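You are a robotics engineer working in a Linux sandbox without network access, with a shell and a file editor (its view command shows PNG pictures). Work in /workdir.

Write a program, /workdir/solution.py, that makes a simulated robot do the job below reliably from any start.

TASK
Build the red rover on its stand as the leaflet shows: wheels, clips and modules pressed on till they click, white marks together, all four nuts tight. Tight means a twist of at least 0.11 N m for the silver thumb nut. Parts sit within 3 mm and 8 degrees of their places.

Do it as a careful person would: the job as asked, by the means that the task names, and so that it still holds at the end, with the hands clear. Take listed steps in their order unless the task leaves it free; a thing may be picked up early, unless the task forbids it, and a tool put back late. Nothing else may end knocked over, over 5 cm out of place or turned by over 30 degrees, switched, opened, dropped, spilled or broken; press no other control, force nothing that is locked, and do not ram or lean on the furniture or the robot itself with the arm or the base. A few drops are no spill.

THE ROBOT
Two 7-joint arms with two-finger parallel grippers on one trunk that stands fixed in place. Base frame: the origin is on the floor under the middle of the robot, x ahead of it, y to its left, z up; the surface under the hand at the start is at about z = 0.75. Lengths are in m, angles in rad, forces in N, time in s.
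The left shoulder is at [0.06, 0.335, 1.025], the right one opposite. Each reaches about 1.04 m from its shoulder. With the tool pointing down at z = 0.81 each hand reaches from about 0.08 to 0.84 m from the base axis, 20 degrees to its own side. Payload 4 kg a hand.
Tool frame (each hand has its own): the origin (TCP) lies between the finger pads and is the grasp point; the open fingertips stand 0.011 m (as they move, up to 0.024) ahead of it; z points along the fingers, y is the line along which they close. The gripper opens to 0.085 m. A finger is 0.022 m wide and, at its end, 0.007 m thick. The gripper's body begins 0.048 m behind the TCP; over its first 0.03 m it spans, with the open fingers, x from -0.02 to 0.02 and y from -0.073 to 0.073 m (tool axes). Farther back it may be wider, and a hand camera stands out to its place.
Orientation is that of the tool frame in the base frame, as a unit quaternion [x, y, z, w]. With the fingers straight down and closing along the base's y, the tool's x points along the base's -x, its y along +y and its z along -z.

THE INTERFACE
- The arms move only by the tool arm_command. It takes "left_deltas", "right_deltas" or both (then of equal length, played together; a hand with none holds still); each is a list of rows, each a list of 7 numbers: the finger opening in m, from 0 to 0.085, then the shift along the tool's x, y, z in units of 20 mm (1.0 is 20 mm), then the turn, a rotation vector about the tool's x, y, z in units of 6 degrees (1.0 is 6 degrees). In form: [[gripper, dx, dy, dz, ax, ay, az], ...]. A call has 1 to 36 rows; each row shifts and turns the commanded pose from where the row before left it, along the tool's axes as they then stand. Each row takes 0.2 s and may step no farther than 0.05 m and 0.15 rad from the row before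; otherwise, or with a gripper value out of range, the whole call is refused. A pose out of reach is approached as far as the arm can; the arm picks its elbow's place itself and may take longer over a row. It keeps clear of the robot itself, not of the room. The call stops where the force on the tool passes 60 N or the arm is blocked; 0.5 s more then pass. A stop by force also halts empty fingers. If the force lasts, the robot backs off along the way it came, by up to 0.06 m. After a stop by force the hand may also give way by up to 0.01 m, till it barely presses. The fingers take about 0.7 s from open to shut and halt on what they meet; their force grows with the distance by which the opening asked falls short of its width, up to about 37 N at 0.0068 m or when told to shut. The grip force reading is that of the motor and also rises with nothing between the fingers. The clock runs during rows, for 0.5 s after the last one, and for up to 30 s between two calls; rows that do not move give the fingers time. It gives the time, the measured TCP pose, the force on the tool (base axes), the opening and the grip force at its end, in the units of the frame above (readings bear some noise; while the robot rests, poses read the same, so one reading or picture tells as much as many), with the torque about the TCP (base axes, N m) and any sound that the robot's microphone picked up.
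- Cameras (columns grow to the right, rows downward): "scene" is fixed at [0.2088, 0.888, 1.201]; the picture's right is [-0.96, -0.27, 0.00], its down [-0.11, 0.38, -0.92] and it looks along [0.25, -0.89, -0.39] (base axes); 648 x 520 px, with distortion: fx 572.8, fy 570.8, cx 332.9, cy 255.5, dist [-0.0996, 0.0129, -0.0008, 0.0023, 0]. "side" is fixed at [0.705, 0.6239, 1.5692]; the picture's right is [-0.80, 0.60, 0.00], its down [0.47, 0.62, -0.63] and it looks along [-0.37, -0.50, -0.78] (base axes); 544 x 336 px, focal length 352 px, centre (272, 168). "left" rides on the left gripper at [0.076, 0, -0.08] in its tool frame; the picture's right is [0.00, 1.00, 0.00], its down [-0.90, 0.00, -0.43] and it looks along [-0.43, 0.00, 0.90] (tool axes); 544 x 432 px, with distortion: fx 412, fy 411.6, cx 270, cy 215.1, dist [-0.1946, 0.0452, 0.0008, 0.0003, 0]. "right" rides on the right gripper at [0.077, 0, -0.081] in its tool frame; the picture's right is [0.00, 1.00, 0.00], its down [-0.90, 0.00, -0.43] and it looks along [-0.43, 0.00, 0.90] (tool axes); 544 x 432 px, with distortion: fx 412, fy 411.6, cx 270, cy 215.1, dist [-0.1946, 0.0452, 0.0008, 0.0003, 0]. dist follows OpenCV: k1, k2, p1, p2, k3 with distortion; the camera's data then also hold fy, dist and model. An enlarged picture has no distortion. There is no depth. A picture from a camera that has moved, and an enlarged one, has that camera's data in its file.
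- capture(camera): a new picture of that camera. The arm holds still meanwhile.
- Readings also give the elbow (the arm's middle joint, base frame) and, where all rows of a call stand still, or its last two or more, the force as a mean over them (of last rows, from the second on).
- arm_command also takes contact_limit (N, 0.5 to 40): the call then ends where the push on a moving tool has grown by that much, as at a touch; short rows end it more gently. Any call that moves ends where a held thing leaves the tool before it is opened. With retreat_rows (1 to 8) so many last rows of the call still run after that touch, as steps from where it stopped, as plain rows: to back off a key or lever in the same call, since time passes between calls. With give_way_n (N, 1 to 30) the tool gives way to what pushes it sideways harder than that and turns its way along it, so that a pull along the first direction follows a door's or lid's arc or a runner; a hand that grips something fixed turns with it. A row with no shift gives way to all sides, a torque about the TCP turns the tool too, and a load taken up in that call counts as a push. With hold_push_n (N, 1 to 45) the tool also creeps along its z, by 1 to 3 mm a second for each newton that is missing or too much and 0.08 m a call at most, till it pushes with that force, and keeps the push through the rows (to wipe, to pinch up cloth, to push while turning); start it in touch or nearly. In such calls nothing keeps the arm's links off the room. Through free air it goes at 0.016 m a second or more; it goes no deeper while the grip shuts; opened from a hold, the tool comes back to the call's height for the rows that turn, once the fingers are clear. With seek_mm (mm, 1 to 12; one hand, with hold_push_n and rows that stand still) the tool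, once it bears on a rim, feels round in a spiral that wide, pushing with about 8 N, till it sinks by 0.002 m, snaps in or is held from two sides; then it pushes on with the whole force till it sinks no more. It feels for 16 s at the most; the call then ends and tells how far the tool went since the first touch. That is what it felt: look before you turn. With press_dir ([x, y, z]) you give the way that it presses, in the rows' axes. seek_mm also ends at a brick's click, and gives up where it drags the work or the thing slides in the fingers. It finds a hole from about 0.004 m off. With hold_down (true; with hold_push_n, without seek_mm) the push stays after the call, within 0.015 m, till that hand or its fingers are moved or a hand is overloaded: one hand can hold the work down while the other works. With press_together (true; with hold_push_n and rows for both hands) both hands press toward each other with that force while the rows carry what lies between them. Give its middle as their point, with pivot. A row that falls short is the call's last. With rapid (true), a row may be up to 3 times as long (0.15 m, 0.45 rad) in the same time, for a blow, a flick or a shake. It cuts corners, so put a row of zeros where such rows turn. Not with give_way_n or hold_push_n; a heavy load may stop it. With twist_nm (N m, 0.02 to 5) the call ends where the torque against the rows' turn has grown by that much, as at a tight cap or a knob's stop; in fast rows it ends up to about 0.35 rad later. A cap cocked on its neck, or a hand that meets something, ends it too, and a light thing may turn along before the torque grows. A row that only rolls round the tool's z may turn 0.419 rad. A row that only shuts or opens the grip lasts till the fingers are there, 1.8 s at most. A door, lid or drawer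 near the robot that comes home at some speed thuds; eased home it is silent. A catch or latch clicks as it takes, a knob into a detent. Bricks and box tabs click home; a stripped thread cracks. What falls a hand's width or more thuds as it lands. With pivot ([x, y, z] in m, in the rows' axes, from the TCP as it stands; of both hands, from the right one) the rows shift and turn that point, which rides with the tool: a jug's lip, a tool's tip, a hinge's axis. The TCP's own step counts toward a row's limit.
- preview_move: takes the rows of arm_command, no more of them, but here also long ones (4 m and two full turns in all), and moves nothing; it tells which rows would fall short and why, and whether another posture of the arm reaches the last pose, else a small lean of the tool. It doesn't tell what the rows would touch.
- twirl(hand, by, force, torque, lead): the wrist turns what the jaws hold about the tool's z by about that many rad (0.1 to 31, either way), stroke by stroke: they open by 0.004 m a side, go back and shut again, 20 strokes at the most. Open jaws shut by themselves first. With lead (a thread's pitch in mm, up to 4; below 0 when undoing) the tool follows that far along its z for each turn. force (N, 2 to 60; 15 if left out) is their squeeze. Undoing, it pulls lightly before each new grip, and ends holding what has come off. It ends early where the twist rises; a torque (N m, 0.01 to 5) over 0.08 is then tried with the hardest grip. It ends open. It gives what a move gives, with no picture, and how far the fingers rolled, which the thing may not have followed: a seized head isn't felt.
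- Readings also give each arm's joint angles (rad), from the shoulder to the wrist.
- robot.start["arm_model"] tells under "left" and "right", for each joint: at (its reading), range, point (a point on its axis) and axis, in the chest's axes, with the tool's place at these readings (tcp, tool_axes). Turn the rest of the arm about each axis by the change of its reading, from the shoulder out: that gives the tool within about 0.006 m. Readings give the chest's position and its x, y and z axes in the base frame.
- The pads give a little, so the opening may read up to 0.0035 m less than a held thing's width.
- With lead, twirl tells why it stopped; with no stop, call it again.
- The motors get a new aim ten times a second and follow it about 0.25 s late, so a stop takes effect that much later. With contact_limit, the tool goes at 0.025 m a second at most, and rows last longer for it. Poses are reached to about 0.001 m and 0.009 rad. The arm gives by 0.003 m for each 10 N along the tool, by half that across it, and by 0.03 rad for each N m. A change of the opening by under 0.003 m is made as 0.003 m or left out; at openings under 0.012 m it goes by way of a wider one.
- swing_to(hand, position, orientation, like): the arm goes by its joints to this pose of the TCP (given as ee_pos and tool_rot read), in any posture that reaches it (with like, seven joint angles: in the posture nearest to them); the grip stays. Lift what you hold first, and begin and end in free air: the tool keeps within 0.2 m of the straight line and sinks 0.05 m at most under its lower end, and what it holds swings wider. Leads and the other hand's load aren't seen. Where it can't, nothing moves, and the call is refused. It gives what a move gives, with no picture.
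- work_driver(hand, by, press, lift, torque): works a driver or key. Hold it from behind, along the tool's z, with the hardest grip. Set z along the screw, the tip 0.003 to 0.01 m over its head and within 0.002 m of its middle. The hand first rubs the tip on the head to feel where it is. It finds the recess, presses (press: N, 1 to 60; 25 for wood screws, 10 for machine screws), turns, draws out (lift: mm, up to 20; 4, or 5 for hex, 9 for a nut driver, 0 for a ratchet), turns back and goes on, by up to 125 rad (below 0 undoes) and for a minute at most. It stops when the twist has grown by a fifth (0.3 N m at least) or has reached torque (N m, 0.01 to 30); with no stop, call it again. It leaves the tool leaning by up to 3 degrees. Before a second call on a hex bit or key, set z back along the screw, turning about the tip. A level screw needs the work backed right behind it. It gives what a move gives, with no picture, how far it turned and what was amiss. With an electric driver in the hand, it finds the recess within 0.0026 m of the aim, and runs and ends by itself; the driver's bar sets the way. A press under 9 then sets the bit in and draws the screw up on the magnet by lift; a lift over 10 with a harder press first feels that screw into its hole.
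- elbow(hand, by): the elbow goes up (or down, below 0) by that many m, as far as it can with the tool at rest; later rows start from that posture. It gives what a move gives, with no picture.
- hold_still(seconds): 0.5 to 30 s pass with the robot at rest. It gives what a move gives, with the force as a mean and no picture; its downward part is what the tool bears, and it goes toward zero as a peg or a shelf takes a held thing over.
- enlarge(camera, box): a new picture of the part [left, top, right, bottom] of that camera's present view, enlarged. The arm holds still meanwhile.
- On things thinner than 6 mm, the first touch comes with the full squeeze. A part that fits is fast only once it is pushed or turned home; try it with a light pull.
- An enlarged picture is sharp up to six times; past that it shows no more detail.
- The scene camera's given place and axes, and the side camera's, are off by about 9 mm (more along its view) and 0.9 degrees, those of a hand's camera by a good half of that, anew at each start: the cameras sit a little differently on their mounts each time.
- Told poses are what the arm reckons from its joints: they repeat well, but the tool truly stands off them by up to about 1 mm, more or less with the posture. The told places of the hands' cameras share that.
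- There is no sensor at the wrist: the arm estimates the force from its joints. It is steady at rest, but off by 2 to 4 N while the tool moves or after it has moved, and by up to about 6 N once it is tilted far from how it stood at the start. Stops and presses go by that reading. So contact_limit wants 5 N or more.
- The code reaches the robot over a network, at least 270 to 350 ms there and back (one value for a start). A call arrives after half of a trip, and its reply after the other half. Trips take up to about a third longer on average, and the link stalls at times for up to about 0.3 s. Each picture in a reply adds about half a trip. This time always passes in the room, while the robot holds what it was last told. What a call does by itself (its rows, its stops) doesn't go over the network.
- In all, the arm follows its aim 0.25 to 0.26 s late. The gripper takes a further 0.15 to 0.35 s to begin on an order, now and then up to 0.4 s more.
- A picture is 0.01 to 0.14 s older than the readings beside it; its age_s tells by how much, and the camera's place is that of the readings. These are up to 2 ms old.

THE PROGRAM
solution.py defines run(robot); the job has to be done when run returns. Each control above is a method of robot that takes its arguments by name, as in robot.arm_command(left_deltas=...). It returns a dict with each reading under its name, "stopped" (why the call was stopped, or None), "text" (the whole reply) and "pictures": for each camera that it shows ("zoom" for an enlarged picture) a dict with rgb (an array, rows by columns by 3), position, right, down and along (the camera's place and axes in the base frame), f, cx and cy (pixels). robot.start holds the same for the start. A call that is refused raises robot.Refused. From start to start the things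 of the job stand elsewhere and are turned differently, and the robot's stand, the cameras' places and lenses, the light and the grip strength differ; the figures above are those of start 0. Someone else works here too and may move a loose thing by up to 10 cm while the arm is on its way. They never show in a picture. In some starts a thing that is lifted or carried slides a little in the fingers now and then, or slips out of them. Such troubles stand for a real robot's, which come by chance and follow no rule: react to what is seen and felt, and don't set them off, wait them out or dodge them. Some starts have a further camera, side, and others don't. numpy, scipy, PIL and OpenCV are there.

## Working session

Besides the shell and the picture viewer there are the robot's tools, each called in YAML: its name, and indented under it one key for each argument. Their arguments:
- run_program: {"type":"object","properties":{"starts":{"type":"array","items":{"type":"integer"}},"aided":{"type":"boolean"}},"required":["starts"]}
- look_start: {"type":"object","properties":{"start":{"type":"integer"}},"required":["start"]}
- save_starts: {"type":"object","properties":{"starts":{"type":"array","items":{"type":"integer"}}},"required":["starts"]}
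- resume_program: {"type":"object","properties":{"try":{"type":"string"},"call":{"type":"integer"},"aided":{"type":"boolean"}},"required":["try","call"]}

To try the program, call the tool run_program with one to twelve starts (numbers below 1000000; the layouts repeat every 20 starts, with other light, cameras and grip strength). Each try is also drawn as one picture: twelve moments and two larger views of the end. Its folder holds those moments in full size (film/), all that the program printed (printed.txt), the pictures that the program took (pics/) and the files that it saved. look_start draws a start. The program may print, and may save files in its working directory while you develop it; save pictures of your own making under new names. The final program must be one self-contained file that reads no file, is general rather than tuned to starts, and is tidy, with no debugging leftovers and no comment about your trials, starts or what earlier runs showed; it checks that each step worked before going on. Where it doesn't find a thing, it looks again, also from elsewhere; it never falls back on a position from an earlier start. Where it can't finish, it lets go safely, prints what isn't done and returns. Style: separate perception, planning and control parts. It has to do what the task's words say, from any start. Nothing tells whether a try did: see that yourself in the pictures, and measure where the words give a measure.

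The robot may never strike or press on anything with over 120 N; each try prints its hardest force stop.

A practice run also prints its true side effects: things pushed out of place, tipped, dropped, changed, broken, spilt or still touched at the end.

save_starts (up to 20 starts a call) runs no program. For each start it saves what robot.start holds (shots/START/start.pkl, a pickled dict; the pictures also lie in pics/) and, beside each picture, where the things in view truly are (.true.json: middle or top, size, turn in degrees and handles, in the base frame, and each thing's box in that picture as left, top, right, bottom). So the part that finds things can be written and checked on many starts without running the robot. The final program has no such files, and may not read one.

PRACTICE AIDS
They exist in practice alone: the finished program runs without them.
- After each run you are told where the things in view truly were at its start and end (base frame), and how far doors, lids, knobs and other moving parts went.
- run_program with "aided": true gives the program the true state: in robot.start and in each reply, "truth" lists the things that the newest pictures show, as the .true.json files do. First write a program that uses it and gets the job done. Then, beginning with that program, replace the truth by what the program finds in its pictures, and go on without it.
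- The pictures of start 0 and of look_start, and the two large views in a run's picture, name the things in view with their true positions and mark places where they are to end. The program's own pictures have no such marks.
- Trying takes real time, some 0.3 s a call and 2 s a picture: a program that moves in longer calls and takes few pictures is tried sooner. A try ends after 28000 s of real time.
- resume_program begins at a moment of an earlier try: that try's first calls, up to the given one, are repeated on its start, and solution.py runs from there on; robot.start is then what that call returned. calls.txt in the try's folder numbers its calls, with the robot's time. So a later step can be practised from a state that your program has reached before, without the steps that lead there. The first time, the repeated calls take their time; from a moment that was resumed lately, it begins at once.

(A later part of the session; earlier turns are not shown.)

run_program:
  starts: [100,104,105,106,107,108,109,110,112,113,118,119]

```text
start 100: the program ran to its end; ended at 1956 s after 777 calls; force stops 0; side effects: none; picture: runs/026_start100/film.png
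truly, at the start (base frame, m): gear motor middle [0.303, 0.011, 0.77], turned 82.0 degrees; gear motor middle [0.539, 0.11, 0.775], turned -70.0 degrees; rover battery middle [0.465, 0.185, 0.766], turned 180.0 degrees; deck spacer middle [0.505, 0.408, 0.771], turned -57.0 degrees; deck spacer middle [0.396, 0.436, 0.771], turned -84.0 degrees; deck spacer middle [0.469, 0.256, 0.776], turned 40.0 degrees; deck spacer middle [0.478, 0.294, 0.776], turned 83.0 degrees; rover deck middle [0.557, -0.402, 0.777], turned 80.0 degrees; drive wheel middle [0.384, -0.17, 0.766], turned -70.0 degrees; drive wheel middle [0.441, 0.11, 0.766], turned 32.0 degrees; motor clip middle [0.317, -0.204, 0.766], turned -105.0 degrees; motor clip middle [0.316, -0.07, 0.766], turned -104.0 degrees; silver thumb nut middle [0.635, 0.33, 0.757], turned -138.0 degrees; silver thumb nut middle [0.496, 0.359, 0.762], turned -88.0 degrees; silver thumb nut middle [0.661, 0.243, 0.757], turned 122.0 degrees; silver thumb nut middle [0.359, 0.296, 0.762], turned -14.0 degrees
truly, at the end (base frame, m): gear motor middle [0.495, 0.027, 0.792], turned 180.0 degrees; gear motor middle [0.495, -0.086, 0.792], turned 180.0 degrees; rover battery middle [0.44, -0.029, 0.792], turned 0.0 degrees; deck spacer middle [0.549, -0.077, 0.802], turned 118.0 degrees; deck spacer middle [0.549, 0.019, 0.802], turned 126.0 degrees; deck spacer middle [0.377, 0.018, 0.802], turned -66.0 degrees; deck spacer middle [0.377, -0.077, 0.802], turned -6.0 degrees; rover deck middle [0.463, -0.028, 0.835], turned -180.0 degrees; drive wheel middle [0.517, -0.107, 0.791], turned -5.0 degrees; drive wheel middle [0.517, 0.048, 0.791], turned 176.0 degrees; motor clip middle [0.498, 0.017, 0.795], turned 0.0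 degrees; motor clip middle [0.498, -0.076, 0.795], turned 180.0 degrees; silver thumb nut middle [0.548, 0.018, 0.839], turned 133.0 degrees; silver thumb nut middle [0.548, -0.078, 0.839], turned -44.0 degrees; silver thumb nut middle [0.376, -0.077, 0.839], turned 2.0 degrees; silver thumb nut middle [0.376, 0.019, 0.839], turned -44.0 degrees
Trying again: the wheel has left the fingers.
Trying again: the wheel has left the fingers.
Trying again: the battery could not be gripped.
Trying again: the spacer has left the fingers.
Trying again: the nut is not where it was.
The rover is built.

start 104: the program ran to its end; ended at 2055 s after 840 calls; force stops 0; side effects: none; picture: runs/026_start104/film.png
truly, at the start (base frame, m): gear motor middle [0.487, -0.122, 0.775], turned -123.0 degrees; gear motor middle [0.437, 0.134, 0.775], turned -93.0 degrees; rover battery middle [0.321, 0.247, 0.766], turned -148.0 degrees; deck spacer middle [0.413, 0.278, 0.776], turned -13.0 degrees; deck spacer middle [0.455, 0.482, 0.771], turned -23.0 degrees; deck spacer middle [0.512, 0.429, 0.776], turned 58.0 degrees; deck spacer middle [0.605, 0.342, 0.771], turned 98.0 degrees; rover deck middle [0.433, -0.407, 0.773], turned 137.0 degrees; drive wheel middle [0.34, -0.13, 0.766], turned -90.0 degrees; drive wheel middle [0.504, 0.236, 0.766], turned -149.0 degrees; motor clip middle [0.273, -0.023, 0.766], turned 99.0 degrees; motor clip middle [0.426, 0.204, 0.761], turned 129.0 degrees; silver thumb nut middle [0.325, 0.378, 0.762], turned -165.0 degrees; silver thumb nut middle [0.28, 0.458, 0.757], turned 174.0 degrees; silver thumb nut middle [0.408, 0.418, 0.762], turned -154.0 degrees; silver thumb nut middle [0.521, 0.329, 0.762],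 turned -68.0 degrees
truly, at the end (base frame, m): gear motor middle [0.445, -0.036, 0.792], turned 180.0 degrees; gear motor middle [0.445, 0.077, 0.792], turned 180.0 degrees; rover battery middle [0.39, 0.021, 0.792], turned 0.0 degrees; deck spacer middle [0.326, -0.027, 0.802], turned -53.0 degrees; deck spacer middle [0.498, 0.069, 0.802], turned 162.0 degrees; deck spacer middle [0.498, -0.027, 0.802], turned -32.0 degrees; deck spacer middle [0.326, 0.069, 0.802], turned 23.0 degrees; rover deck middle [0.413, 0.022, 0.835], turned 180.0 degrees; drive wheel middle [0.466, -0.057, 0.791], turned -2.0 degrees; drive wheel middle [0.467, 0.097, 0.791], turned 178.0 degrees; motor clip middle [0.448, 0.066, 0.795], turned 180.0 degrees; motor clip middle [0.447, -0.026, 0.795], turned 0.0 degrees; silver thumb nut middle [0.326, -0.027, 0.839], turned 61.0 degrees; silver thumb nut middle [0.326, 0.068, 0.839], turned -46.0 degrees; silver thumb nut middle [0.497, -0.028, 0.839], turned 25.0 degrees; silver thumb nut middle [0.498, 0.068, 0.839], turned 127.0 degrees
Trying again: the motor has left the fingers.
Trying again: the wheel has left the fingers.
Trying again: the battery has left the fingers.
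Trying again: the spacer is not where it was.
Trying again: the spacer has left the fingers.
Trying again: the nut has left the fingers.
The rover is built.

start 105: the program ran to its end; ended at 2040 s after 817 calls; force stops 0; side effects: none; picture: runs/026_start105/film.png
truly, at the start (base frame, m): gear motor middle [0.645, -0.292, 0.775], turned -90.0 degrees; gear motor middle [0.633, -0.002, 0.775], turned -30.0 degrees; rover battery middle [0.565, 0.085, 0.766], turned 180.0 degrees; deck spacer middle [0.435, 0.134, 0.776], turned -44.0 degrees; deck spacer middle [0.632, 0.251, 0.776], turned 115.0 degrees; deck spacer middle [0.56, 0.278, 0.776], turned 117.0 degrees; deck spacer middle [0.412, 0.266, 0.771], turned -137.0 degrees; rover deck middle [0.607, -0.548, 0.773], turned 21.0 degrees; drive wheel middle [0.49, -0.28, 0.766], turned -90.0 degrees; drive wheel middle [0.49, 0.02, 0.766], turned -90.0 degrees; motor clip middle [0.576, -0.377, 0.761], turned 82.0 degrees; motor clip middle [0.439, -0.22, 0.761], turned 96.0 degrees; silver thumb nut middle [0.776, 0.135, 0.757], turned -171.0 degrees; silver thumb nut middle [0.683, 0.135, 0.762], turned 115.0 degrees; silver thumb nut middle [0.624, 0.131, 0.762], turned 58.0 degrees; silver thumb nut middle [0.66, 0.305, 0.757], turned -172.0 degrees
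truly, at the end (base frame, m): gear motor middle [0.596, -0.186, 0.792], turned -180.0 degrees; gear motor middle [0.596, -0.073, 0.792], turned -180.0 degrees; rover battery middle [0.541, -0.129, 0.792], turned -180.0 degrees; deck spacer middle [0.477, -0.082, 0.802], turned 179.0 degrees; deck spacer middle [0.649, -0.081, 0.802], turned -171.0 degrees; deck spacer middle [0.649, -0.177, 0.802], turned 134.0 degrees; deck spacer middle [0.477, -0.178, 0.802], turned 12.0 degrees; rover deck middle [0.564, -0.128, 0.835], turned -180.0 degrees; drive wheel middle [0.618, -0.052, 0.791], turned 179.0 degrees; drive wheel middle [0.618, -0.206, 0.792], turned 180.0 degrees; motor clip middle [0.598, -0.084, 0.795], turned -180.0 degrees; motor clip middle [0.598, -0.175, 0.795], turned -180.0 degrees; silver thumb nut middle [0.649, -0.178, 0.839], turned 129.0 degrees; silver thumb nut middle [0.477, -0.178, 0.839], turned 118.0 degrees; silver thumb nut middle [0.476, -0.082, 0.839], turned -95.0 degrees; silver thumb nut middle [0.648, -0.082, 0.839], turned 5.0 degrees
Trying again: the motor has left the fingers.
Trying again: the wheel has left the fingers.
Trying again: the wheel has left the fingers.
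Trying again: the deck is not where it was.
The rover is built.

start 106: the program ran to its end; ended at 3004 s after 1025 calls; force stops 0; side effects: none; picture: runs/026_start106/film.png
truly, at the start (base frame, m): gear motor middle [0.506, -0.317, 0.775], turned 100.0 degrees; gear motor middle [0.424, 0.144, 0.775], turned 180.0 degrees; rover battery middle [0.252, 0.337, 0.761], turned 85.0 degrees; deck spacer middle [0.493, 0.321, 0.776], turned 76.0 degrees; deck spacer middle [0.303, 0.236, 0.776], turned 48.0 degrees; deck spacer middle [0.363, 0.359, 0.771], turned 51.0 degrees; deck spacer middle [0.418, 0.215, 0.776], turned 146.0 degrees; rover deck middle [0.439, -0.473, 0.776], turned 12.0 degrees; drive wheel middle [0.34, -0.23, 0.766], turned -90.0 degrees; drive wheel middle [0.319, 0.04, 0.766], turned -50.0 degrees; motor clip middle [0.252, -0.091, 0.756], turned 114.0 degrees; motor clip middle [0.497, 0.011, 0.761], turned -152.0 degrees; silver thumb nut middle [0.424, 0.278, 0.762], turned 42.0 degrees; silver thumb nut middle [0.652, 0.224, 0.757], turned -125.0 degrees; silver thumb nut middle [0.452, 0.396, 0.757], turned -125.0 degrees; silver thumb nut middle [0.561, 0.271, 0.757], turned -49.0 degrees
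truly, at the end (base frame, m): gear motor middle [0.446, -0.137, 0.792], turned 180.0 degrees; gear motor middle [0.446, -0.024, 0.792], turned 180.0 degrees; rover battery middle [0.39, -0.081, 0.792], turned 180.0 degrees; deck spacer middle [0.498, -0.129, 0.802], turned 180.0 degrees; deck spacer middle [0.326, -0.129, 0.802], turned 139.0 degrees; deck spacer middle [0.326, -0.033, 0.802], turned 81.0 degrees; deck spacer middle [0.498, -0.033, 0.802], turned 110.0 degrees; rover deck middle [0.413, -0.079, 0.835], turned 180.0 degrees; drive wheel middle [0.467, -0.004, 0.791], turned -179.0 degrees; drive wheel middle [0.467, -0.158, 0.791], turned -2.0 degrees; motor clip middle [0.448, -0.035, 0.795], turned -1.0 degrees; motor clip middle [0.448, -0.127, 0.795], turned 0.0 degrees; silver thumb nut middle [0.326, -0.033, 0.839], turned -32.0 degrees; silver thumb nut middle [0.498, -0.129, 0.839], turned 132.0 degrees; silver thumb nut middle [0.498, -0.033, 0.839], turned 175.0 degrees; silver thumb nut middle [0.326, -0.129, 0.839], turned 77.0 degrees
Trying again: the clip has left the fingers.
Trying again: the clip has left the fingers.
Trying again: the spacer has left the fingers.
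Trying again: the deck is not where it was.
Trying again: the controller is not where it was.
The rover is built.

start 107: the program ran to its end; ended at 2043 s after 830 calls; force stops 0; side effects: none; picture: runs/026_start107/film.png
truly, at the start (base frame, m): gear motor middle [0.495, -0.291, 0.775], turned -90.0 degrees; gear motor middle [0.418, 0.073, 0.775], turned -105.0 degrees; rover battery middle [0.486, 0.116, 0.766], turned -177.0 degrees; deck spacer middle [0.281, 0.17, 0.776], turned 92.0 degrees; deck spacer middle [0.502, 0.253, 0.776], turned 151.0 degrees; deck spacer middle [0.527, 0.338, 0.771], turned 174.0 degrees; deck spacer middle [0.375, 0.202, 0.776], turned 107.0 degrees; rover deck middle [0.42, -0.526, 0.775], turned -18.0 degrees; drive wheel middle [0.34, -0.28, 0.766], turned -90.0 degrees; drive wheel middle [0.34, 0.02, 0.766], turned -90.0 degrees; motor clip middle [0.34, -0.337, 0.761], turned 170.0 degrees; motor clip middle [0.431, -0.236, 0.761], turned 88.0 degrees; silver thumb nut middle [0.424, 0.237, 0.762], turned 8.0 degrees; silver thumb nut middle [0.318, 0.185, 0.762], turned -146.0 degrees; silver thumb nut middle [0.426, 0.134, 0.762], turned 102.0 degrees; silver thumb nut middle [0.538, 0.263, 0.762], turned -105.0 degrees
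truly, at the end (base frame, m): gear motor middle [0.446, -0.074, 0.792], turned -180.0 degrees; gear motor middle [0.446, -0.187, 0.792], turned 180.0 degrees; rover battery middle [0.39, -0.13, 0.792], turned 0.0 degrees; deck spacer middle [0.327, -0.082, 0.802], turned -154.0 degrees; deck spacer middle [0.499, -0.178, 0.802], turned -164.0 degrees; deck spacer middle [0.498, -0.082, 0.802], turned -24.0 degrees; deck spacer middle [0.327, -0.179, 0.802], turned 166.0 degrees; rover deck middle [0.413, -0.13, 0.835], turned 180.0 degrees; drive wheel middle [0.467, -0.208, 0.791], turned 174.0 degrees; drive wheel middle [0.467, -0.054, 0.791], turned -180.0 degrees; motor clip middle [0.448, -0.085, 0.795], turned 0.0 degrees; motor clip middle [0.448, -0.177, 0.795], turned 179.0 degrees; silver thumb nut middle [0.498, -0.083, 0.839], turned -14.0 degrees; silver thumb nut middle [0.326, -0.083, 0.839], turned -172.0 degrees; silver thumb nut middle [0.498, -0.179, 0.839], turned -139.0 degrees; silver thumb nut middle [0.326, -0.179, 0.839], turned 166.0 degrees
Trying again: the motor could not be gripped.
Trying again: the wheel has left the fingers.
Trying again: the spacer has left the fingers.
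Trying again: the nut has left the fingers.
Trying again: the controller has left the fingers.
The rover is built.

start 108: the program ran to its end; ended at 2960 s after 952 calls; force stops 0; side effects: none; picture: runs/026_start108/film.png
truly, at the start (base frame, m): gear motor middle [0.614, -0.325, 0.775], turned 121.0 degrees; gear motor middle [0.61, -0.013, 0.775], turned 85.0 degrees; rover battery middle [0.535, -0.011, 0.766], turned 30.0 degrees; deck spacer middle [0.494, 0.257, 0.771], turned 127.0 degrees; deck spacer middle [0.409, 0.218, 0.776], turned 113.0 degrees; deck spacer middle [0.6, 0.168, 0.776], turned 60.0 degrees; deck spacer middle [0.387, 0.117, 0.776], turned 174.0 degrees; rover deck middle [0.507, -0.554, 0.778], turned 98.0 degrees; drive wheel middle [0.415, -0.331, 0.766], turned 105.0 degrees; drive wheel middle [0.44, -0.03, 0.766], turned -90.0 degrees; motor clip middle [0.627, -0.094, 0.761], turned -104.0 degrees; motor clip middle [0.388, 0.073, 0.761], turned -177.0 degrees; silver thumb nut middle [0.659, 0.13, 0.759], turned -172.0 degrees; silver thumb nut middle [0.361, 0.182, 0.759], turned 123.0 degrees; silver thumb nut middle [0.663, 0.092, 0.757], turned -91.0 degrees; silver thumb nut middle [0.514, 0.172, 0.762], turned 5.0 degrees
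truly, at the end (base frame, m): gear motor middle [0.546, -0.239, 0.792], turned -180.0 degrees; gear motor middle [0.546, -0.126, 0.792], turned 180.0 degrees; rover battery middle [0.537, -0.013, 0.766], turned 30.0 degrees; deck spacer middle [0.494, 0.257, 0.771], turned 127.0 degrees; deck spacer middle [0.411, 0.216, 0.776], turned 113.0 degrees; deck spacer middle [0.602, 0.166, 0.776], turned 60.0 degrees; deck spacer middle [0.389, 0.115, 0.776], turned 174.0 degrees; rover deck middle [0.508, -0.557, 0.778], turned 98.0 degrees; drive wheel middle [0.553, -0.067, 0.766], turned 86.0 degrees; drive wheel middle [0.568, -0.105, 0.791], turned -174.0 degrees; motor clip middle [0.548, -0.228, 0.795], turned 0.0 degrees; motor clip middle [0.548, -0.136, 0.795], turned -1.0 degrees; silver thumb nut middle [0.661, 0.129, 0.759], turned -162.0 degrees; silver thumb nut middle [0.362, 0.182, 0.759], turned 121.0 degrees; silver thumb nut middle [0.663, 0.092, 0.757], turned -91.0 degrees; silver thumb nut middle [0.516, 0.17, 0.762], turned 5.0 degrees
Trying again: the clip has left the fingers.
Trying again: the wheel has left the fingers.
Trying again: the wheel would not go in.
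Trying again: the wheel has left the fingers.
Trying again: no way was found to fit the wheel.
Trying again: no way was found to fit the wheel.
Trying again: no way was found to fit the wheel.
Trying again: no way was found to fit the wheel.
Trying again: no way was found to fit the wheel.
Trying again: no way was found to fit the wheel.
Trying again: no way was found to fit the wheel.
Trying again: no way was found to fit the wheel.
Trying again: no way was found to fit the wheel.
Trying again: no way was found to fit the wheel.
Giving up: the wheel could not be fitted.
Not fitted: wheel, line sensor, battery, spacer, spacer, spacer, spacer, deck, nut, nut, nut, nut, beacon, sonar, controller.

start 109: the program ran to its end; ended at 2493 s after 673 calls; force stops 0; side effects: none; picture: runs/026_start109/film.png
truly, at the start (base frame, m): gear motor middle [0.509, -0.245, 0.775], turned 119.0 degrees; gear motor middle [0.307, -0.015, 0.775], turned 127.0 degrees; rover battery middle [0.397, 0.097, 0.766], turned 2.0 degrees; deck spacer middle [0.258, 0.29, 0.771], turned -88.0 degrees; deck spacer middle [0.349, 0.14, 0.776], turned 91.0 degrees; deck spacer middle [0.475, 0.218, 0.776], turned 50.0 degrees; deck spacer middle [0.515, 0.235, 0.776], turned 121.0 degrees; rover deck middle [0.368, -0.519, 0.776], turned -92.0 degrees; drive wheel middle [0.34, -0.28, 0.766], turned -90.0 degrees; drive wheel middle [0.394, -0.007, 0.766], turned -38.0 degrees; motor clip middle [0.272, -0.232, 0.766], turned -84.0 degrees; motor clip middle [0.552, -0.038, 0.766], turned -79.0 degrees; silver thumb nut middle [0.324, 0.279, 0.762], turned -36.0 degrees; silver thumb nut middle [0.425, 0.237, 0.762], turned -78.0 degrees; silver thumb nut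 middle [0.424, 0.277, 0.762], turned 173.0 degrees; silver thumb nut middle [0.657, 0.196, 0.757], turned 76.0 degrees
truly, at the end (base frame, m): gear motor middle [0.445, -0.074, 0.792], turned 180.0 degrees; gear motor middle [0.444, -0.187, 0.792], turned 180.0 degrees; rover battery middle [0.389, -0.13, 0.792], turned 180.0 degrees; deck spacer middle [0.496, -0.179, 0.802], turned -87.0 degrees; deck spacer middle [0.325, -0.082, 0.802], turned -150.0 degrees; deck spacer middle [0.497, -0.083, 0.802], turned -22.0 degrees; deck spacer middle [0.484, -0.035, 0.761], turned 95.0 degrees; rover deck middle [0.368, -0.52, 0.776], turned -91.0 degrees; drive wheel middle [0.466, -0.208, 0.791], turned 0.0 degrees; drive wheel middle [0.466, -0.054, 0.791], turned 179.0 degrees; motor clip middle [0.447, -0.085, 0.795], turned 0.0 degrees; motor clip middle [0.447, -0.177, 0.795], turned 179.0 degrees; silver thumb nut middle [0.325, 0.279, 0.762], turned -36.0 degrees; silver thumb nut middle [0.426, 0.237, 0.762], turned -78.0 degrees; silver thumb nut middle [0.425, 0.277, 0.762], turned 173.0 degrees; silver thumb nut middle [0.657, 0.196, 0.757], turned 76.0 degrees
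Trying again: the right arm has no free way.
Trying again: the spacer has left the fingers.
Trying again: the spacer has left the fingers.
Trying again: no way was found to fit the spacer.
Trying again: no way was found to fit the spacer.
Trying again: no way was found to fit the spacer.
Trying again: no way was found to fit the spacer.
Trying again: no way was found to fit the spacer.
Trying again: no way was found to fit the spacer.
Trying again: no way was found to fit the spacer.
Trying again: no way was found to fit the spacer.
Trying again: no way was found to fit the spacer.
Trying again: no way was found to fit the spacer.
Trying again: no way was found to fit the spacer.
Trying again: no way was found to fit the spacer.
Trying again: no way was found to fit the spacer.
CRASH ast):
  File "solution.py", line 2727, in run
    try: _run(SPY)
         ~~~~^^^^^
  File "solution.py", line 2596, in run
    builder.build()
    ~~~~~~~~~~~~~^^
  File "solution.py", line 2444, in build
    self.report(setback)
    ~~~~~~~~~~~^^^^^^^^^
  File "solution.py", line 2692, in report
    if self.fails >= FAILS: raise SystemExit
                            ^^^^^^^^^^^^^^^^
SystemExit

start 110: the program ran to its end; ended at 2720 s after 893 calls; force stops 0; side effects: none; picture: runs/026_start110/film.png
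truly, at the start (base frame, m): gear motor middle [0.512, -0.182, 0.775], turned -171.0 degrees; gear motor middle [0.518, 0.161, 0.775], turned 64.0 degrees; rover battery middle [0.415, 0.215, 0.766], turned 180.0 degrees; deck spacer middle [0.56, 0.326, 0.771], turned -91.0 degrees; deck spacer middle [0.336, 0.394, 0.776], turned -8.0 degrees; deck spacer middle [0.258, 0.292, 0.771], turned -87.0 degrees; deck spacer middle [0.442, 0.457, 0.771], turned 78.0 degrees; rover deck middle [0.34, -0.365, 0.779], turned 0.0 degrees; drive wheel middle [0.318, -0.119, 0.766], turned 144.0 degrees; drive wheel middle [0.34, 0.15, 0.766], turned -90.0 degrees; motor clip middle [0.35, -0.241, 0.761], turned 86.0 degrees; motor clip middle [0.531, 0.101, 0.761], turned 84.0 degrees; silver thumb nut middle [0.376, 0.455, 0.757], turned 47.0 degrees; silver thumb nut middle [0.616, 0.339, 0.757], turned 75.0 degrees; silver thumb nut middle [0.295, 0.386, 0.762], turned -67.0 degrees; silver thumb nut middle [0.539, 0.266, 0.762], turned 178.0 degrees
truly, at the end (base frame, m): 
Trying again: the spacer has left the fingers.
Trying again: the nut has left the fingers.
Trying again: no way was found to fit the nut.
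Trying again: no way was found to fit the nut.
Trying again: no way was found to fit the nut.
Trying again: no way was found to fit the nut.
Trying again: no way was found to fit the nut.
Trying again: no way was found to fit the nut.
Trying again: no way was found to fit the nut.
Trying again: no way was found to fit the nut.
Trying again: no way was found to fit the nut.
Trying again: no way was found to fit the nut.
Trying again: no way was found to fit the nut.
Trying again: no way was found to fit the nut.
Trying again: no way was found to fit the nut.
Trying again: no way was found to fit the nut.
CRASH ast):
  File "solution.py", line 2727, in run
    try: _run(SPY)
         ~~~~^^^^^
  File "solution.py", line 2596, in run
    builder.build()
    ~~~~~~~~~~~~~^^
  File "solution.py", line 2444, in build
    self.report(setback)
    ~~~~~~~~~~~^^^^^^^^^
  File "solution.py", line 2692, in report
    if self.fails >= FAILS: raise SystemExit
                            ^^^^^^^^^^^^^^^^
SystemExit

start 112: the program ran to its end; ended at 2165 s after 847 calls; force stops 0; side effects: none; picture: runs/026_start112/film.png
truly, at the start (base frame, m): gear motor middle [0.512, -0.203, 0.775], turned 127.0 degrees; gear motor middle [0.549, 0.03, 0.775], turned 7.0 degrees; rover battery middle [0.519, 0.108, 0.766], turned -92.0 degrees; deck spacer middle [0.496, 0.29, 0.776], turned 3.0 degrees; deck spacer middle [0.459, 0.318, 0.776], turned 21.0 degrees; deck spacer middle [0.517, 0.327, 0.776], turned -134.0 degrees; deck spacer middle [0.551, 0.188, 0.776], turned -64.0 degrees; rover deck middle [0.459, -0.496, 0.774], turned 122.0 degrees; drive wheel middle [0.39, -0.201, 0.766], turned 48.0 degrees; drive wheel middle [0.433, 0.173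, 0.766], turned 100.0 degrees; motor clip middle [0.298, -0.375, 0.756], turned -23.0 degrees; motor clip middle [0.565, -0.197, 0.761], turned -22.0 degrees; silver thumb nut middle [0.67, 0.184, 0.757], turned 142.0 degrees; silver thumb nut middle [0.619, 0.323, 0.757], turned -175.0 degrees; silver thumb nut middle [0.331, 0.284, 0.762], turned -104.0 degrees; silver thumb nut middle [0.421, 0.357, 0.757], turned 77.0 degrees
truly, at the end (base frame, m): gear motor middle [0.495, -0.136, 0.792], turned -180.0 degrees; gear motor middle [0.496, -0.024, 0.792], turned -180.0 degrees; rover battery middle [0.44, -0.08, 0.792], turned 0.0 degrees; deck spacer middle [0.376, -0.128, 0.802], turned 103.0 degrees; deck spacer middle [0.376, -0.032, 0.802], turned 11.0 degrees; deck spacer middle [0.548, -0.128, 0.802], turned -121.0 degrees; deck spacer middle [0.548, -0.032, 0.802], turned -164.0 degrees; rover deck middle [0.463, -0.08, 0.835], turned -180.0 degrees; drive wheel middle [0.516, -0.157, 0.791], turned -180.0 degrees; drive wheel middle [0.517, -0.003, 0.791], turned 178.0 degrees; motor clip middle [0.498, -0.126, 0.795], turned -179.0 degrees; motor clip middle [0.498, -0.034, 0.795], turned -180.0 degrees; silver thumb nut middle [0.548, -0.032, 0.839], turned 25.0 degrees; silver thumb nut middle [0.548, -0.128, 0.839], turned -99.0 degrees; silver thumb nut middle [0.376, -0.128, 0.839], turned 12.0 degrees; silver thumb nut middle [0.376, -0.032, 0.839], turned 62.0 degrees
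Trying again: the motor is not where it was.
Trying again: the clip has left the fingers.
Trying again: the clip has left the fingers.
Trying again: the clip has left the fingers.
Trying again: the wheel has left the fingers.
Trying again: the line sensor did not click.
The rover is built.

start 113: the program ran to its end; ended at 1888 s after 473 calls; force stops 0; side effects: none; picture: runs/026_start113/film.png
truly, at the start (base frame, m): gear motor middle [0.495, -0.241, 0.775], turned -90.0 degrees; gear motor middle [0.499, 0.137, 0.775], turned -122.0 degrees; rover battery middle [0.412, 0.149, 0.766], turned 154.0 degrees; deck spacer middle [0.381, 0.356, 0.771], turned -171.0 degrees; deck spacer middle [0.448, 0.329, 0.776], turned 120.0 degrees; deck spacer middle [0.288, 0.396, 0.771], turned 5.0 degrees; deck spacer middle [0.281, 0.184, 0.776], turned -126.0 degrees; rover deck middle [0.347, -0.487, 0.775], turned -75.0 degrees; drive wheel middle [0.335, -0.254, 0.766], turned 180.0 degrees; drive wheel middle [0.313, 0.05, 0.766], turned -129.0 degrees; motor clip middle [0.524, 0.014, 0.761], turned -7.0 degrees; motor clip middle [0.454, 0.073, 0.761], turned -141.0 degrees; silver thumb nut middle [0.352, 0.304, 0.762], turned 156.0 degrees; silver thumb nut middle [0.491, 0.325, 0.762], turned 174.0 degrees; silver thumb nut middle [0.261, 0.277, 0.759], turned -95.0 degrees; silver thumb nut middle [0.531, 0.302, 0.762], turned -150.0 degrees
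truly, at the end (base frame, m): gear motor middle [0.443, -0.024, 0.792], turned -180.0 degrees; gear motor middle [0.444, -0.136, 0.792], turned -180.0 degrees; rover battery middle [0.412, 0.149, 0.766], turned 154.0 degrees; deck spacer middle [0.381, 0.356, 0.771], turned -171.0 degrees; deck spacer middle [0.448, 0.329, 0.776], turned 120.0 degrees; deck spacer middle [0.288, 0.396, 0.771], turned 5.0 degrees; deck spacer middle [0.281, 0.184, 0.776], turned -126.0 degrees; rover deck middle [0.347, -0.487, 0.775], turned -75.0 degrees; drive wheel middle [0.335, -0.254, 0.766], turned 180.0 degrees; drive wheel middle [0.313, 0.05, 0.766], turned -129.0 degrees; motor clip middle [0.635, 0.236, 0.764], turned -180.0 degrees; motor clip middle [0.446, -0.034, 0.795], turned -180.0 degrees; silver thumb nut middle [0.352, 0.304, 0.762], turned 156.0 degrees; silver thumb nut middle [0.491, 0.325, 0.762], turned 174.0 degrees; silver thumb nut middle [0.261, 0.277, 0.759], turned -95.0 degrees; silver thumb nut middle [0.531, 0.302, 0.762], turned -150.0 degrees
Trying again: the motor has left the fingers.
Trying again: the clip has left the fingers.
Trying again: the clip has left the fingers.
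Trying again: no way was found to fit the clip.
Trying again: no way was found to fit the clip.
Trying again: no way was found to fit the clip.
Trying again: no way was found to fit the clip.
Trying again: no way was found to fit the clip.
Trying again: no way was found to fit the clip.
Trying again: no way was found to fit the clip.
Trying again: no way was found to fit the clip.
Trying again: no way was found to fit the clip.
Trying again: no way was found to fit the clip.
Trying again: no way was found to fit the clip.
Giving up: the clip could not be fitted.
Not fitted: clip, wheel, wheel, line sensor, battery, spacer, spacer, spacer, spacer, deck, nut, nut, nut, nut, beacon, sonar, controller.

start 118: the program ran to its end; ended at 1636 s after 708 calls; force stops 0; side effects: none; picture: runs/026_start118/film.png
truly, at the start (base frame, m): gear motor middle [0.545, -0.292, 0.775], turned -90.0 degrees; gear motor middle [0.613, 0.112, 0.77], turned -91.0 degrees; rover battery middle [0.465, 0.085, 0.766], turned 180.0 degrees; deck spacer middle [0.539, 0.136, 0.776], turned -67.0 degrees; deck spacer middle [0.475, 0.309, 0.771], turned -116.0 degrees; deck spacer middle [0.528, 0.258, 0.776], turned 62.0 degrees; deck spacer middle [0.432, 0.264, 0.776], turned -76.0 degrees; rover deck middle [0.476, -0.503, 0.779], turned -97.0 degrees; drive wheel middle [0.39, -0.28, 0.766], turned -90.0 degrees; drive wheel middle [0.395, -0.011, 0.766], turned -150.0 degrees; motor clip middle [0.604, -0.053, 0.766], turned 91.0 degrees; motor clip middle [0.358, 0.066, 0.761], turned 82.0 degrees; silver thumb nut middle [0.49, 0.197, 0.762], turned 86.0 degrees; silver thumb nut middle [0.577, 0.235, 0.762], turned 162.0 degrees; silver thumb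 nut middle [0.667, 0.2, 0.757], turned 19.0 degrees; silver thumb nut middle [0.359, 0.25, 0.762], turned 116.0 degrees
truly, at the end (base frame, m): gear motor middle [0.495, -0.075, 0.792], turned 180.0 degrees; gear motor middle [0.495, -0.187, 0.792], turned 180.0 degrees; rover battery middle [0.44, -0.131, 0.792], turned 0.0 degrees; deck spacer middle [0.376, -0.083, 0.802], turned 60.0 degrees; deck spacer middle [0.376, -0.179, 0.802], turned 69.0 degrees; deck spacer middle [0.548, -0.18, 0.802], turned 62.0 degrees; deck spacer middle [0.548, -0.083, 0.802], turned -34.0 degrees; rover deck middle [0.462, -0.131, 0.835], turned 180.0 degrees; drive wheel middle [0.517, -0.054, 0.791], turned -174.0 degrees; drive wheel middle [0.517, -0.208, 0.791], turned -6.0 degrees; motor clip middle [0.498, -0.085, 0.795], turned -1.0 degrees; motor clip middle [0.497, -0.177, 0.795], turned -180.0 degrees; silver thumb nut middle [0.548, -0.083, 0.839], turned 25.0 degrees; silver thumb nut middle [0.376, -0.083, 0.839], turned -33.0 degrees; silver thumb nut middle [0.375, -0.179, 0.839], turned 124.0 degrees; silver thumb nut middle [0.547, -0.179, 0.839], turned -140.0 degrees
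Trying again: the wheel has left the fingers.
Trying again: the spacer has left the fingers.
The rover is built.

start 119: the program ran to its end; ended at 2377 s after 829 calls; force stops 0; side effects: none; picture: runs/026_start119/film.png
truly, at the start (base frame, m): gear motor middle [0.495, -0.192, 0.775], turned -90.0 degrees; gear motor middle [0.506, 0.123, 0.775], turned 156.0 degrees; rover battery middle [0.464, 0.199, 0.766], turned 81.0 degrees; deck spacer middle [0.459, 0.327, 0.776], turned -139.0 degrees; deck spacer middle [0.41, 0.231, 0.776], turned -161.0 degrees; deck spacer middle [0.258, 0.388, 0.771], turned -24.0 degrees; deck spacer middle [0.418, 0.284, 0.776], turned 29.0 degrees; rover deck middle [0.483, -0.415, 0.777], turned -144.0 degrees; drive wheel middle [0.327, -0.165, 0.766], turned 18.0 degrees; drive wheel middle [0.337, 0.085, 0.766], turned 168.0 degrees; motor clip middle [0.553, -0.039, 0.766], turned 119.0 degrees; motor clip middle [0.53, 0.181, 0.761], turned -72.0 degrees; silver thumb nut middle [0.409, 0.376, 0.762], turned -127.0 degrees; silver thumb nut middle [0.367, 0.231, 0.762], turned -66.0 degrees; silver thumb nut middle [0.344, 0.354, 0.762], turned 108.0 degrees; silver thumb nut middle [0.62, 0.228, 0.757], turned 162.0 degrees
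truly, at the end (base frame, m): gear motor middle [0.445, -0.086, 0.792], turned -180.0 degrees; gear motor middle [0.445, 0.026, 0.792], turned -180.0 degrees; rover battery middle [0.39, -0.03, 0.792], turned 0.0 degrees; deck spacer middle [0.326, -0.078, 0.802], turned -11.0 degrees; deck spacer middle [0.498, 0.018, 0.802], turned -21.0 degrees; deck spacer middle [0.498, -0.078, 0.802], turned 6.0 degrees; deck spacer middle [0.326, 0.018, 0.802], turned 108.0 degrees; rover deck middle [0.413, -0.03, 0.835], turned -180.0 degrees; drive wheel middle [0.467, 0.047, 0.791], turned 76.0 degrees; drive wheel middle [0.467, -0.107, 0.792], turned 175.0 degrees; motor clip middle [0.448, 0.016, 0.795], turned -179.0 degrees; motor clip middle [0.448, -0.076, 0.795], turned 0.0 degrees; silver thumb nut middle [0.326, -0.078, 0.839], turned 52.0 degrees; silver thumb nut middle [0.326, 0.018, 0.839], turned 158.0 degrees; silver thumb nut middle [0.498, -0.078, 0.839], turned -126.0 degrees; silver thumb nut middle [0.498, 0.018, 0.839], turned -31.0 degrees
Trying again: the motor has left the fingers.
Trying again: the motor has left the fingers.
Trying again: the clip has left the fingers.
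Trying again: the line sensor could not be gripped.
Trying again: the deck is not where it was.
The rover is built.
```

```bash
cd /workdir; for s in 108 109 110 113; do echo "--- $s"; grep -n "===\|##\|find\|close" runs/026_start$s/log.txt | cut -c1-165 | awk '/DROP|left the/{p=1} p' | awk '/no way/{c++} c<2' | tail -22; done
```

```text
--- 108
365:   find wheel any near ROVER | 0.71 [ 559.8 -271.   781.3] up[-0.9  0.3 -0. ] | 0.17 [ 570.6 -113.9  847.7] up[-1.   0.2  0.1] 27s
372:   close wheel 3 0.75 [ 559.9 -271.2  782.7] up [-1.   0.3  0. ] 28s
373:=== wheel STAGE R cost 5.6 w56 open[68.2 64.2] 15v>15v from [ 560.  -282.2  782.7] to [491.4  80.7 783. ] (10s)
391:=== wheel seat [-55.   66.   11.2] R cost 1.3 w56 open[68.2 64.2] 45^>45^ from [491.6  80.  783.3] to [ 564.4 -245.9  791.5] (1s)
511:## Trying again: the wheel would not go in.
512:=== wheel seat [-55.   66.   11.2] R cost 1.3 w56 open[68.2 64.2] 45^>45^ from [491.3  80.  783.6] to [ 564.4 -245.9  791.5] (0s)
524:## DROP wheel mid [539.5 -29.4 882.6]
528:## Trying again: the wheel has left the fingers.
537:   find wheel  near  0s
538:   find wheel any near  | 0.18 [542.8 -50.5 783. ] up[-1.   0.3 -0. ] 4s
539:   find wheel any near ROVER | 0.21 [542.3 -65.7 787.6] up[-0.1 -0.   1. ] | 0.17 [573.7 -62.6 823.4] up[0.1 0.2 1. ] 45s
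546:   close wheel 3 0.12 [536.6 -61.9 802.7] up [-0.9  0.3  0. ] 28s
573:   find wheel    | 0.11 [ 564.3 -240.3  817.7] up[-0.2  0.4  0.9] | -1.00 [321.1 359.9 761. ] up[0. 0. 1.] 5s
574:   find wheel any   | 0.15 [557.  -65.7 782.9] up[-1.   0.3  0. ] | 0.08 [ 593.2 -251.9  811.5] up[-1.   0.3  0. ] 17s
575:   find wheel any near ROVER | 0.16 [547.9 -94.4 846.8] up[-0.9  0.3 -0.1] | 0.14 [ 554.8 -125.7  837.7] up[-0.9  0.4  0.1] 40s
576:## Trying again: no way was found to fit the wheel.
584:   find wheel  near  1s
585:   find wheel any near  | 0.15 [553.  -60.8 783. ] up[-1.   0.3 -0. ] 5s
586:   find wheel any near ROVER | 0.20 [557.6 -64.2 782.4] up[-0.1  0.1 -1. ] | 0.13 [567.7 -63.6 805. ] up[ 0.  0. -1.] 42s
613:   find wheel    | -0.99 [321.1 359.9 761. ] up[-0. -0.  1.] 1s
614:   find wheel any   | 0.16 [558.1 -61.2 782.9] up[-1.   0.3 -0. ] | -0.99 [308.5 354.8 778. ] up[-1.   0.3 -0. ] 5s
615:   find wheel any near ROVER | 0.17 [560.7 -64.9 779.1] up[-0.  -0.6 -0.8] | 0.16 [566.1 -67.7 811.1] up[ 0.1 -0.6 -0.8] 89s
--- 109
389:## Trying again: the spacer has left the fingers.
401:   find spacer  near  | 0.31 [489.9 -35.3 775.8] up[ 0. -0.  1.] | 0.22 [467.9 -37.  777. ] up[ 0.1 -0.   1. ] 4s
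402:   find spacer any near  | 0.68 [483.5 -35.2 759.8] up[-0.8  0.6  0. ] | 0.67 [639.2  12.1 756.2] up[-0.8  0.6  0. ] 6s
403:   find spacer any near ROVER | 0.69 [483.4 -35.5 759.8] up[-0.9  0.4  0. ] | 0.24 [473.8 -35.2 808.9] up[-0.7  0.3 -0.6] 50s
410:   close spacer 3 0.70 [483.6 -35.2 760.9] up [-0.8  0.6 -0. ] 14s
411:=== spacer seat [-86. -48.   0.] L cost 1.0 w13 open[25. 21.] 0>0 from [474.8 217.2 796.8] to [495.7 -82.3 822.1] (12s)
438:=== spacer seat [-86.  48.   0.] R cost 1.5 w13 open[25. 21.] 15^>15^ from [257.6 289.8 791.8] to [ 495.8 -178.3  822.2] (6s)
467:=== spacer seat [ 86. -48.   0.] L cost 0.5 w13 open[25. 21.] 15v>15v from [348.8 139.5 796.8] to [323.7 -82.5 822.2] (19s)
480:## Trying again: the spacer has left the fingers.
490:   find spacer  near  | 0.80 [353.4 -50.3 772. ] up[-0.1  0.7  0.7] | 0.20 [ 407.6 -211.9  775.8] up[ 0. -0.  1.] 3s
491:   find spacer any near  | 0.82 [353.5 -50.3 772.1] up[-0.7  0.3 -0.7] | 0.27 [266.7 -32.  758.3] up[-0.8  0.6  0. ] 7s
492:   find spacer any near ROVER | 0.82 [353.5 -50.3 772.1] up[-0.6  0.4 -0.7] | 0.44 [ 548.3 -220.1  765.3] up[-0.8  0.6 -0. ] 32s
499:   close spacer 3 0.79 [353.6 -50.2 773. ] up [-0.6  0.5 -0.7] 16s
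500:=== spacer seat [ 86. -48.   0.] L cost 1.9 w13 open[25. 21.] 11>45v from [357.8 -65.1 787.2] to [323.7 -82.5 822.2] (4s)
536:## Trying again: no way was found to fit the spacer.
544:   find spacer  near  | 0.33 [487.5 -35.1 775.8] up[ 0. -0.  1.] | 0.14 [469.9 -24.6 775.8] up[-0.  0.  1.] 3s
545:   find spacer any near  | 0.69 [483.5 -35.1 759.5] up[-0.8  0.6  0. ] | 0.28 [603.4  -9.6 774. ] up[-0.8  0.6  0.1] 13s
546:   find spacer any near ROVER | 0.68 [483.6 -35.1 760.1] up[-1.   0.1 -0. ] | 0.20 [506.9 -78.6 820.4] up[0.2 0.1 1. ] 38s
553:   close spacer 3 0.70 [483.7 -35.  761. ] up [-0.8  0.6 -0. ] 10s
--- 110
424:## Trying again: the spacer has left the fingers.
437:   find spacer  near  | 0.70 [258.3 291.7 770.7] up[ 0. -0.  1.] | 0.20 [276.9 170.5 775.1] up[0.  0.1 1. ] 7s
438:   find spacer any near  | 0.70 [258.3 291.7 770.7] up[ 0. -0.  1.] | 0.33 [300.9 405.4 761.3] up[-0.8  0.6 -0. ] 18s
445:   close spacer 3 0.72 [258.2 291.7 770.7] up [-0. -0.  1.] 9s
446:=== spacer seat [-86. -48.   0.] R cost 1.5 w13 open[25. 21.] 15^>15^ from [258.2 291.7 749.7] to [495.8  47.4 780.2] (8s)
474:=== spacer seat [-86.  48.   0.] L cost 0.9 w13 open[25. 21.] 0>0 from [441.5 455.9 791.7] to [495.9 -48.6 822.2] (4s)
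502:=== spacer seat [ 86. -48.   0.] L cost 1.0 w13 open[25. 21.] 15v>15v from [335.5 393.2 796.8] to [323.8  47.3 822.2] (18s)
539:=== spacer seat [86. 48.  0.] L cost 0.9 w13 open[25. 21.] 0>0 from [560.  324.8 791.8] to [323.9 -48.7 822.3] (11s)
575:=== deck seat [ 0.  0. 46.] R cost 0.2 w50 open[62. 58.] 15v>15v from [ 338.7 -365.6  771.7] to [409.8  -0.6 826.2] (2s)
605:=== nut seat [ 86. -48.  46.] L cost 1.5 w22 open[34. 31.] 0>0 from [539.9 264.6 754.9] to [323.8  47.3 826.2] (1s)
641:=== nut seat [86. 48. 46.] L cost 1.4 w22 open[34. 31.] 0>0 from [375.9 454.6 749.8] to [323.9 -48.7 826.3] (1s)
676:=== nut STAGE L cost 5.3 w22 open[34. 30.] 15v>15v from [615.1 337.9 749.8] to [404.7 189.4 754.8] (5s)
690:## Trying again: the nut has left the fingers.
700:   find nut  near  | 0.48 [571.9 300.2 756.7] up[-0.  0.  1.] | 0.26 [591.5 250.7 785.8] up[0.4 0.  0.9] 12s
701:   find nut any near  | 0.56 [571.6 300.1 756.8] up[ 0.  0. -1.] | 0.33 [614.1 285.2 760.7] up[-0.4  0.9 -0. ] 49s
710:   close nut 3 0.48 [571.9 300.  756.7] up [-0.  0. -1.] 17s
711:=== nut STAGE L cost 5.6 w22 open[34. 30.] 15v>15v from [296.  385.3 754.8] to [404.7 189.4 754.8] (3s)
728:=== nut seat [-86. -48.  46.] L cost 1.9 w22 open[34. 31.] 0>0 from [404.4 189.3 755.2] to [495.8  47.4 826.2] (0s)
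754:## Trying again: no way was found to fit the nut.
763:   find nut  near  | 0.44 [571.4 300.  756.8] up[-0. -0.  1.] | 0.22 [537.6 408.8 761.8] up[-0. -0.  1.] 6s
764:   find nut any near  | 0.52 [571.6 300.2 756.8] up[ 0. -0. -1.] | 0.26 [556.1 308.8 761.1] up[-0.4  0.9 -0.2] 15s
773:   close nut 3 0.47 [571.6 300.  756.7] up [-0. -0. -1.] 12s
--- 113
93:=== motor seat [-33.5  46.   11.2] R cost 4.5 w65 open[77. 70.] 30^>60v from [471.5  38.6 764.2] to [ 443.4 -125.7  791.5] (1s)
124:=== motor STAGE R cost 7.5 w22 open[34.4 30.4] 0>0 from [ 495.5 -241.4  764.5] to [ 515.7 -579.6  759.4] (49s)
143:=== motor seat [-33.5 -46.   11.2] R cost 4.1 w65 open[77. 70.] 60^>30v from [ 516.  -579.7  761.7] to [443.3 -33.7 791.5] (0s)
174:=== clip STAGE L cost 6.2 w26 open[37.6 33.6] 30v>60^ from [465.3  81.6 760.9] to [634.4 210.6 749.9] (29s)
194:=== clip seat [-36. -46.   0.] L cost 0.8 w26 open[37.6 33.6] 0>0 from [634.3 209.8 749.9] to [445.8 -33.7 780.3] (1s)
226:=== clip STAGE R cost 4.5 w26 open[37.6 33.6] 0>0 from [510.3  16.4 760.9] to [486.7  97.3 760.9] (34s)
245:=== clip STAGE L cost 6.3 w26 open[37.6 33.6] 30v>60^ from [486.8  97.  760.7] to [634.4 210.6 749.9] (3s)
259:## DROP clip end [633.9 210.8 809.4]
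263:## Trying again: the clip has left the fingers.
272:   find clip  near  | 0.59 [660.9 216.9 763.9] up[-0. -0.  1.] | 0.16 [662.3 209.2 755.9] up[ 1. -0.  0.] 3s
273:   find clip any near  | 0.74 [661.2 216.9 762.6] up[-0. -1. -0.] 3s
282:   close clip 3 0.65 [661.  216.9 762.6] up [ 0. -1. -0.] 30s
283:=== clip STAGE L cost 7.4 w12 open[24. 20.] 0>0 from [647.8 212.3 762.6] to [634.4 196.6 762.7] (3s)
294:## DROP clip end [634.4 210.8 807.7]
298:## Trying again: the clip has left the fingers.
307:   find clip  near  | 0.44 [635.  236.2 763.9] up[-0.  0.  1.] | 0.21 [627.1 236.5 755.9] up[ 1. -0.  0.] 2s
308:   find clip any near  | 0.63 [634.9 236.6 763.8] up[-0.  0. -1.] 2s
315:   close clip 3 0.65 [634.8 236.6 763.8] up [-0.  0. -1.] 19s
316:## Trying again: no way was found to fit the clip.
324:   find clip  near  | 0.42 [634.9 235.9 763.9] up[0. 0. 1.] 3s
325:   find clip any near  | 0.65 [634.8 236.4 763.8] up[-0. -0. -1.] 5s
332:   close clip 3 0.66 [634.7 236.6 763.8] up [ 0. -0. -1.] 24s
```

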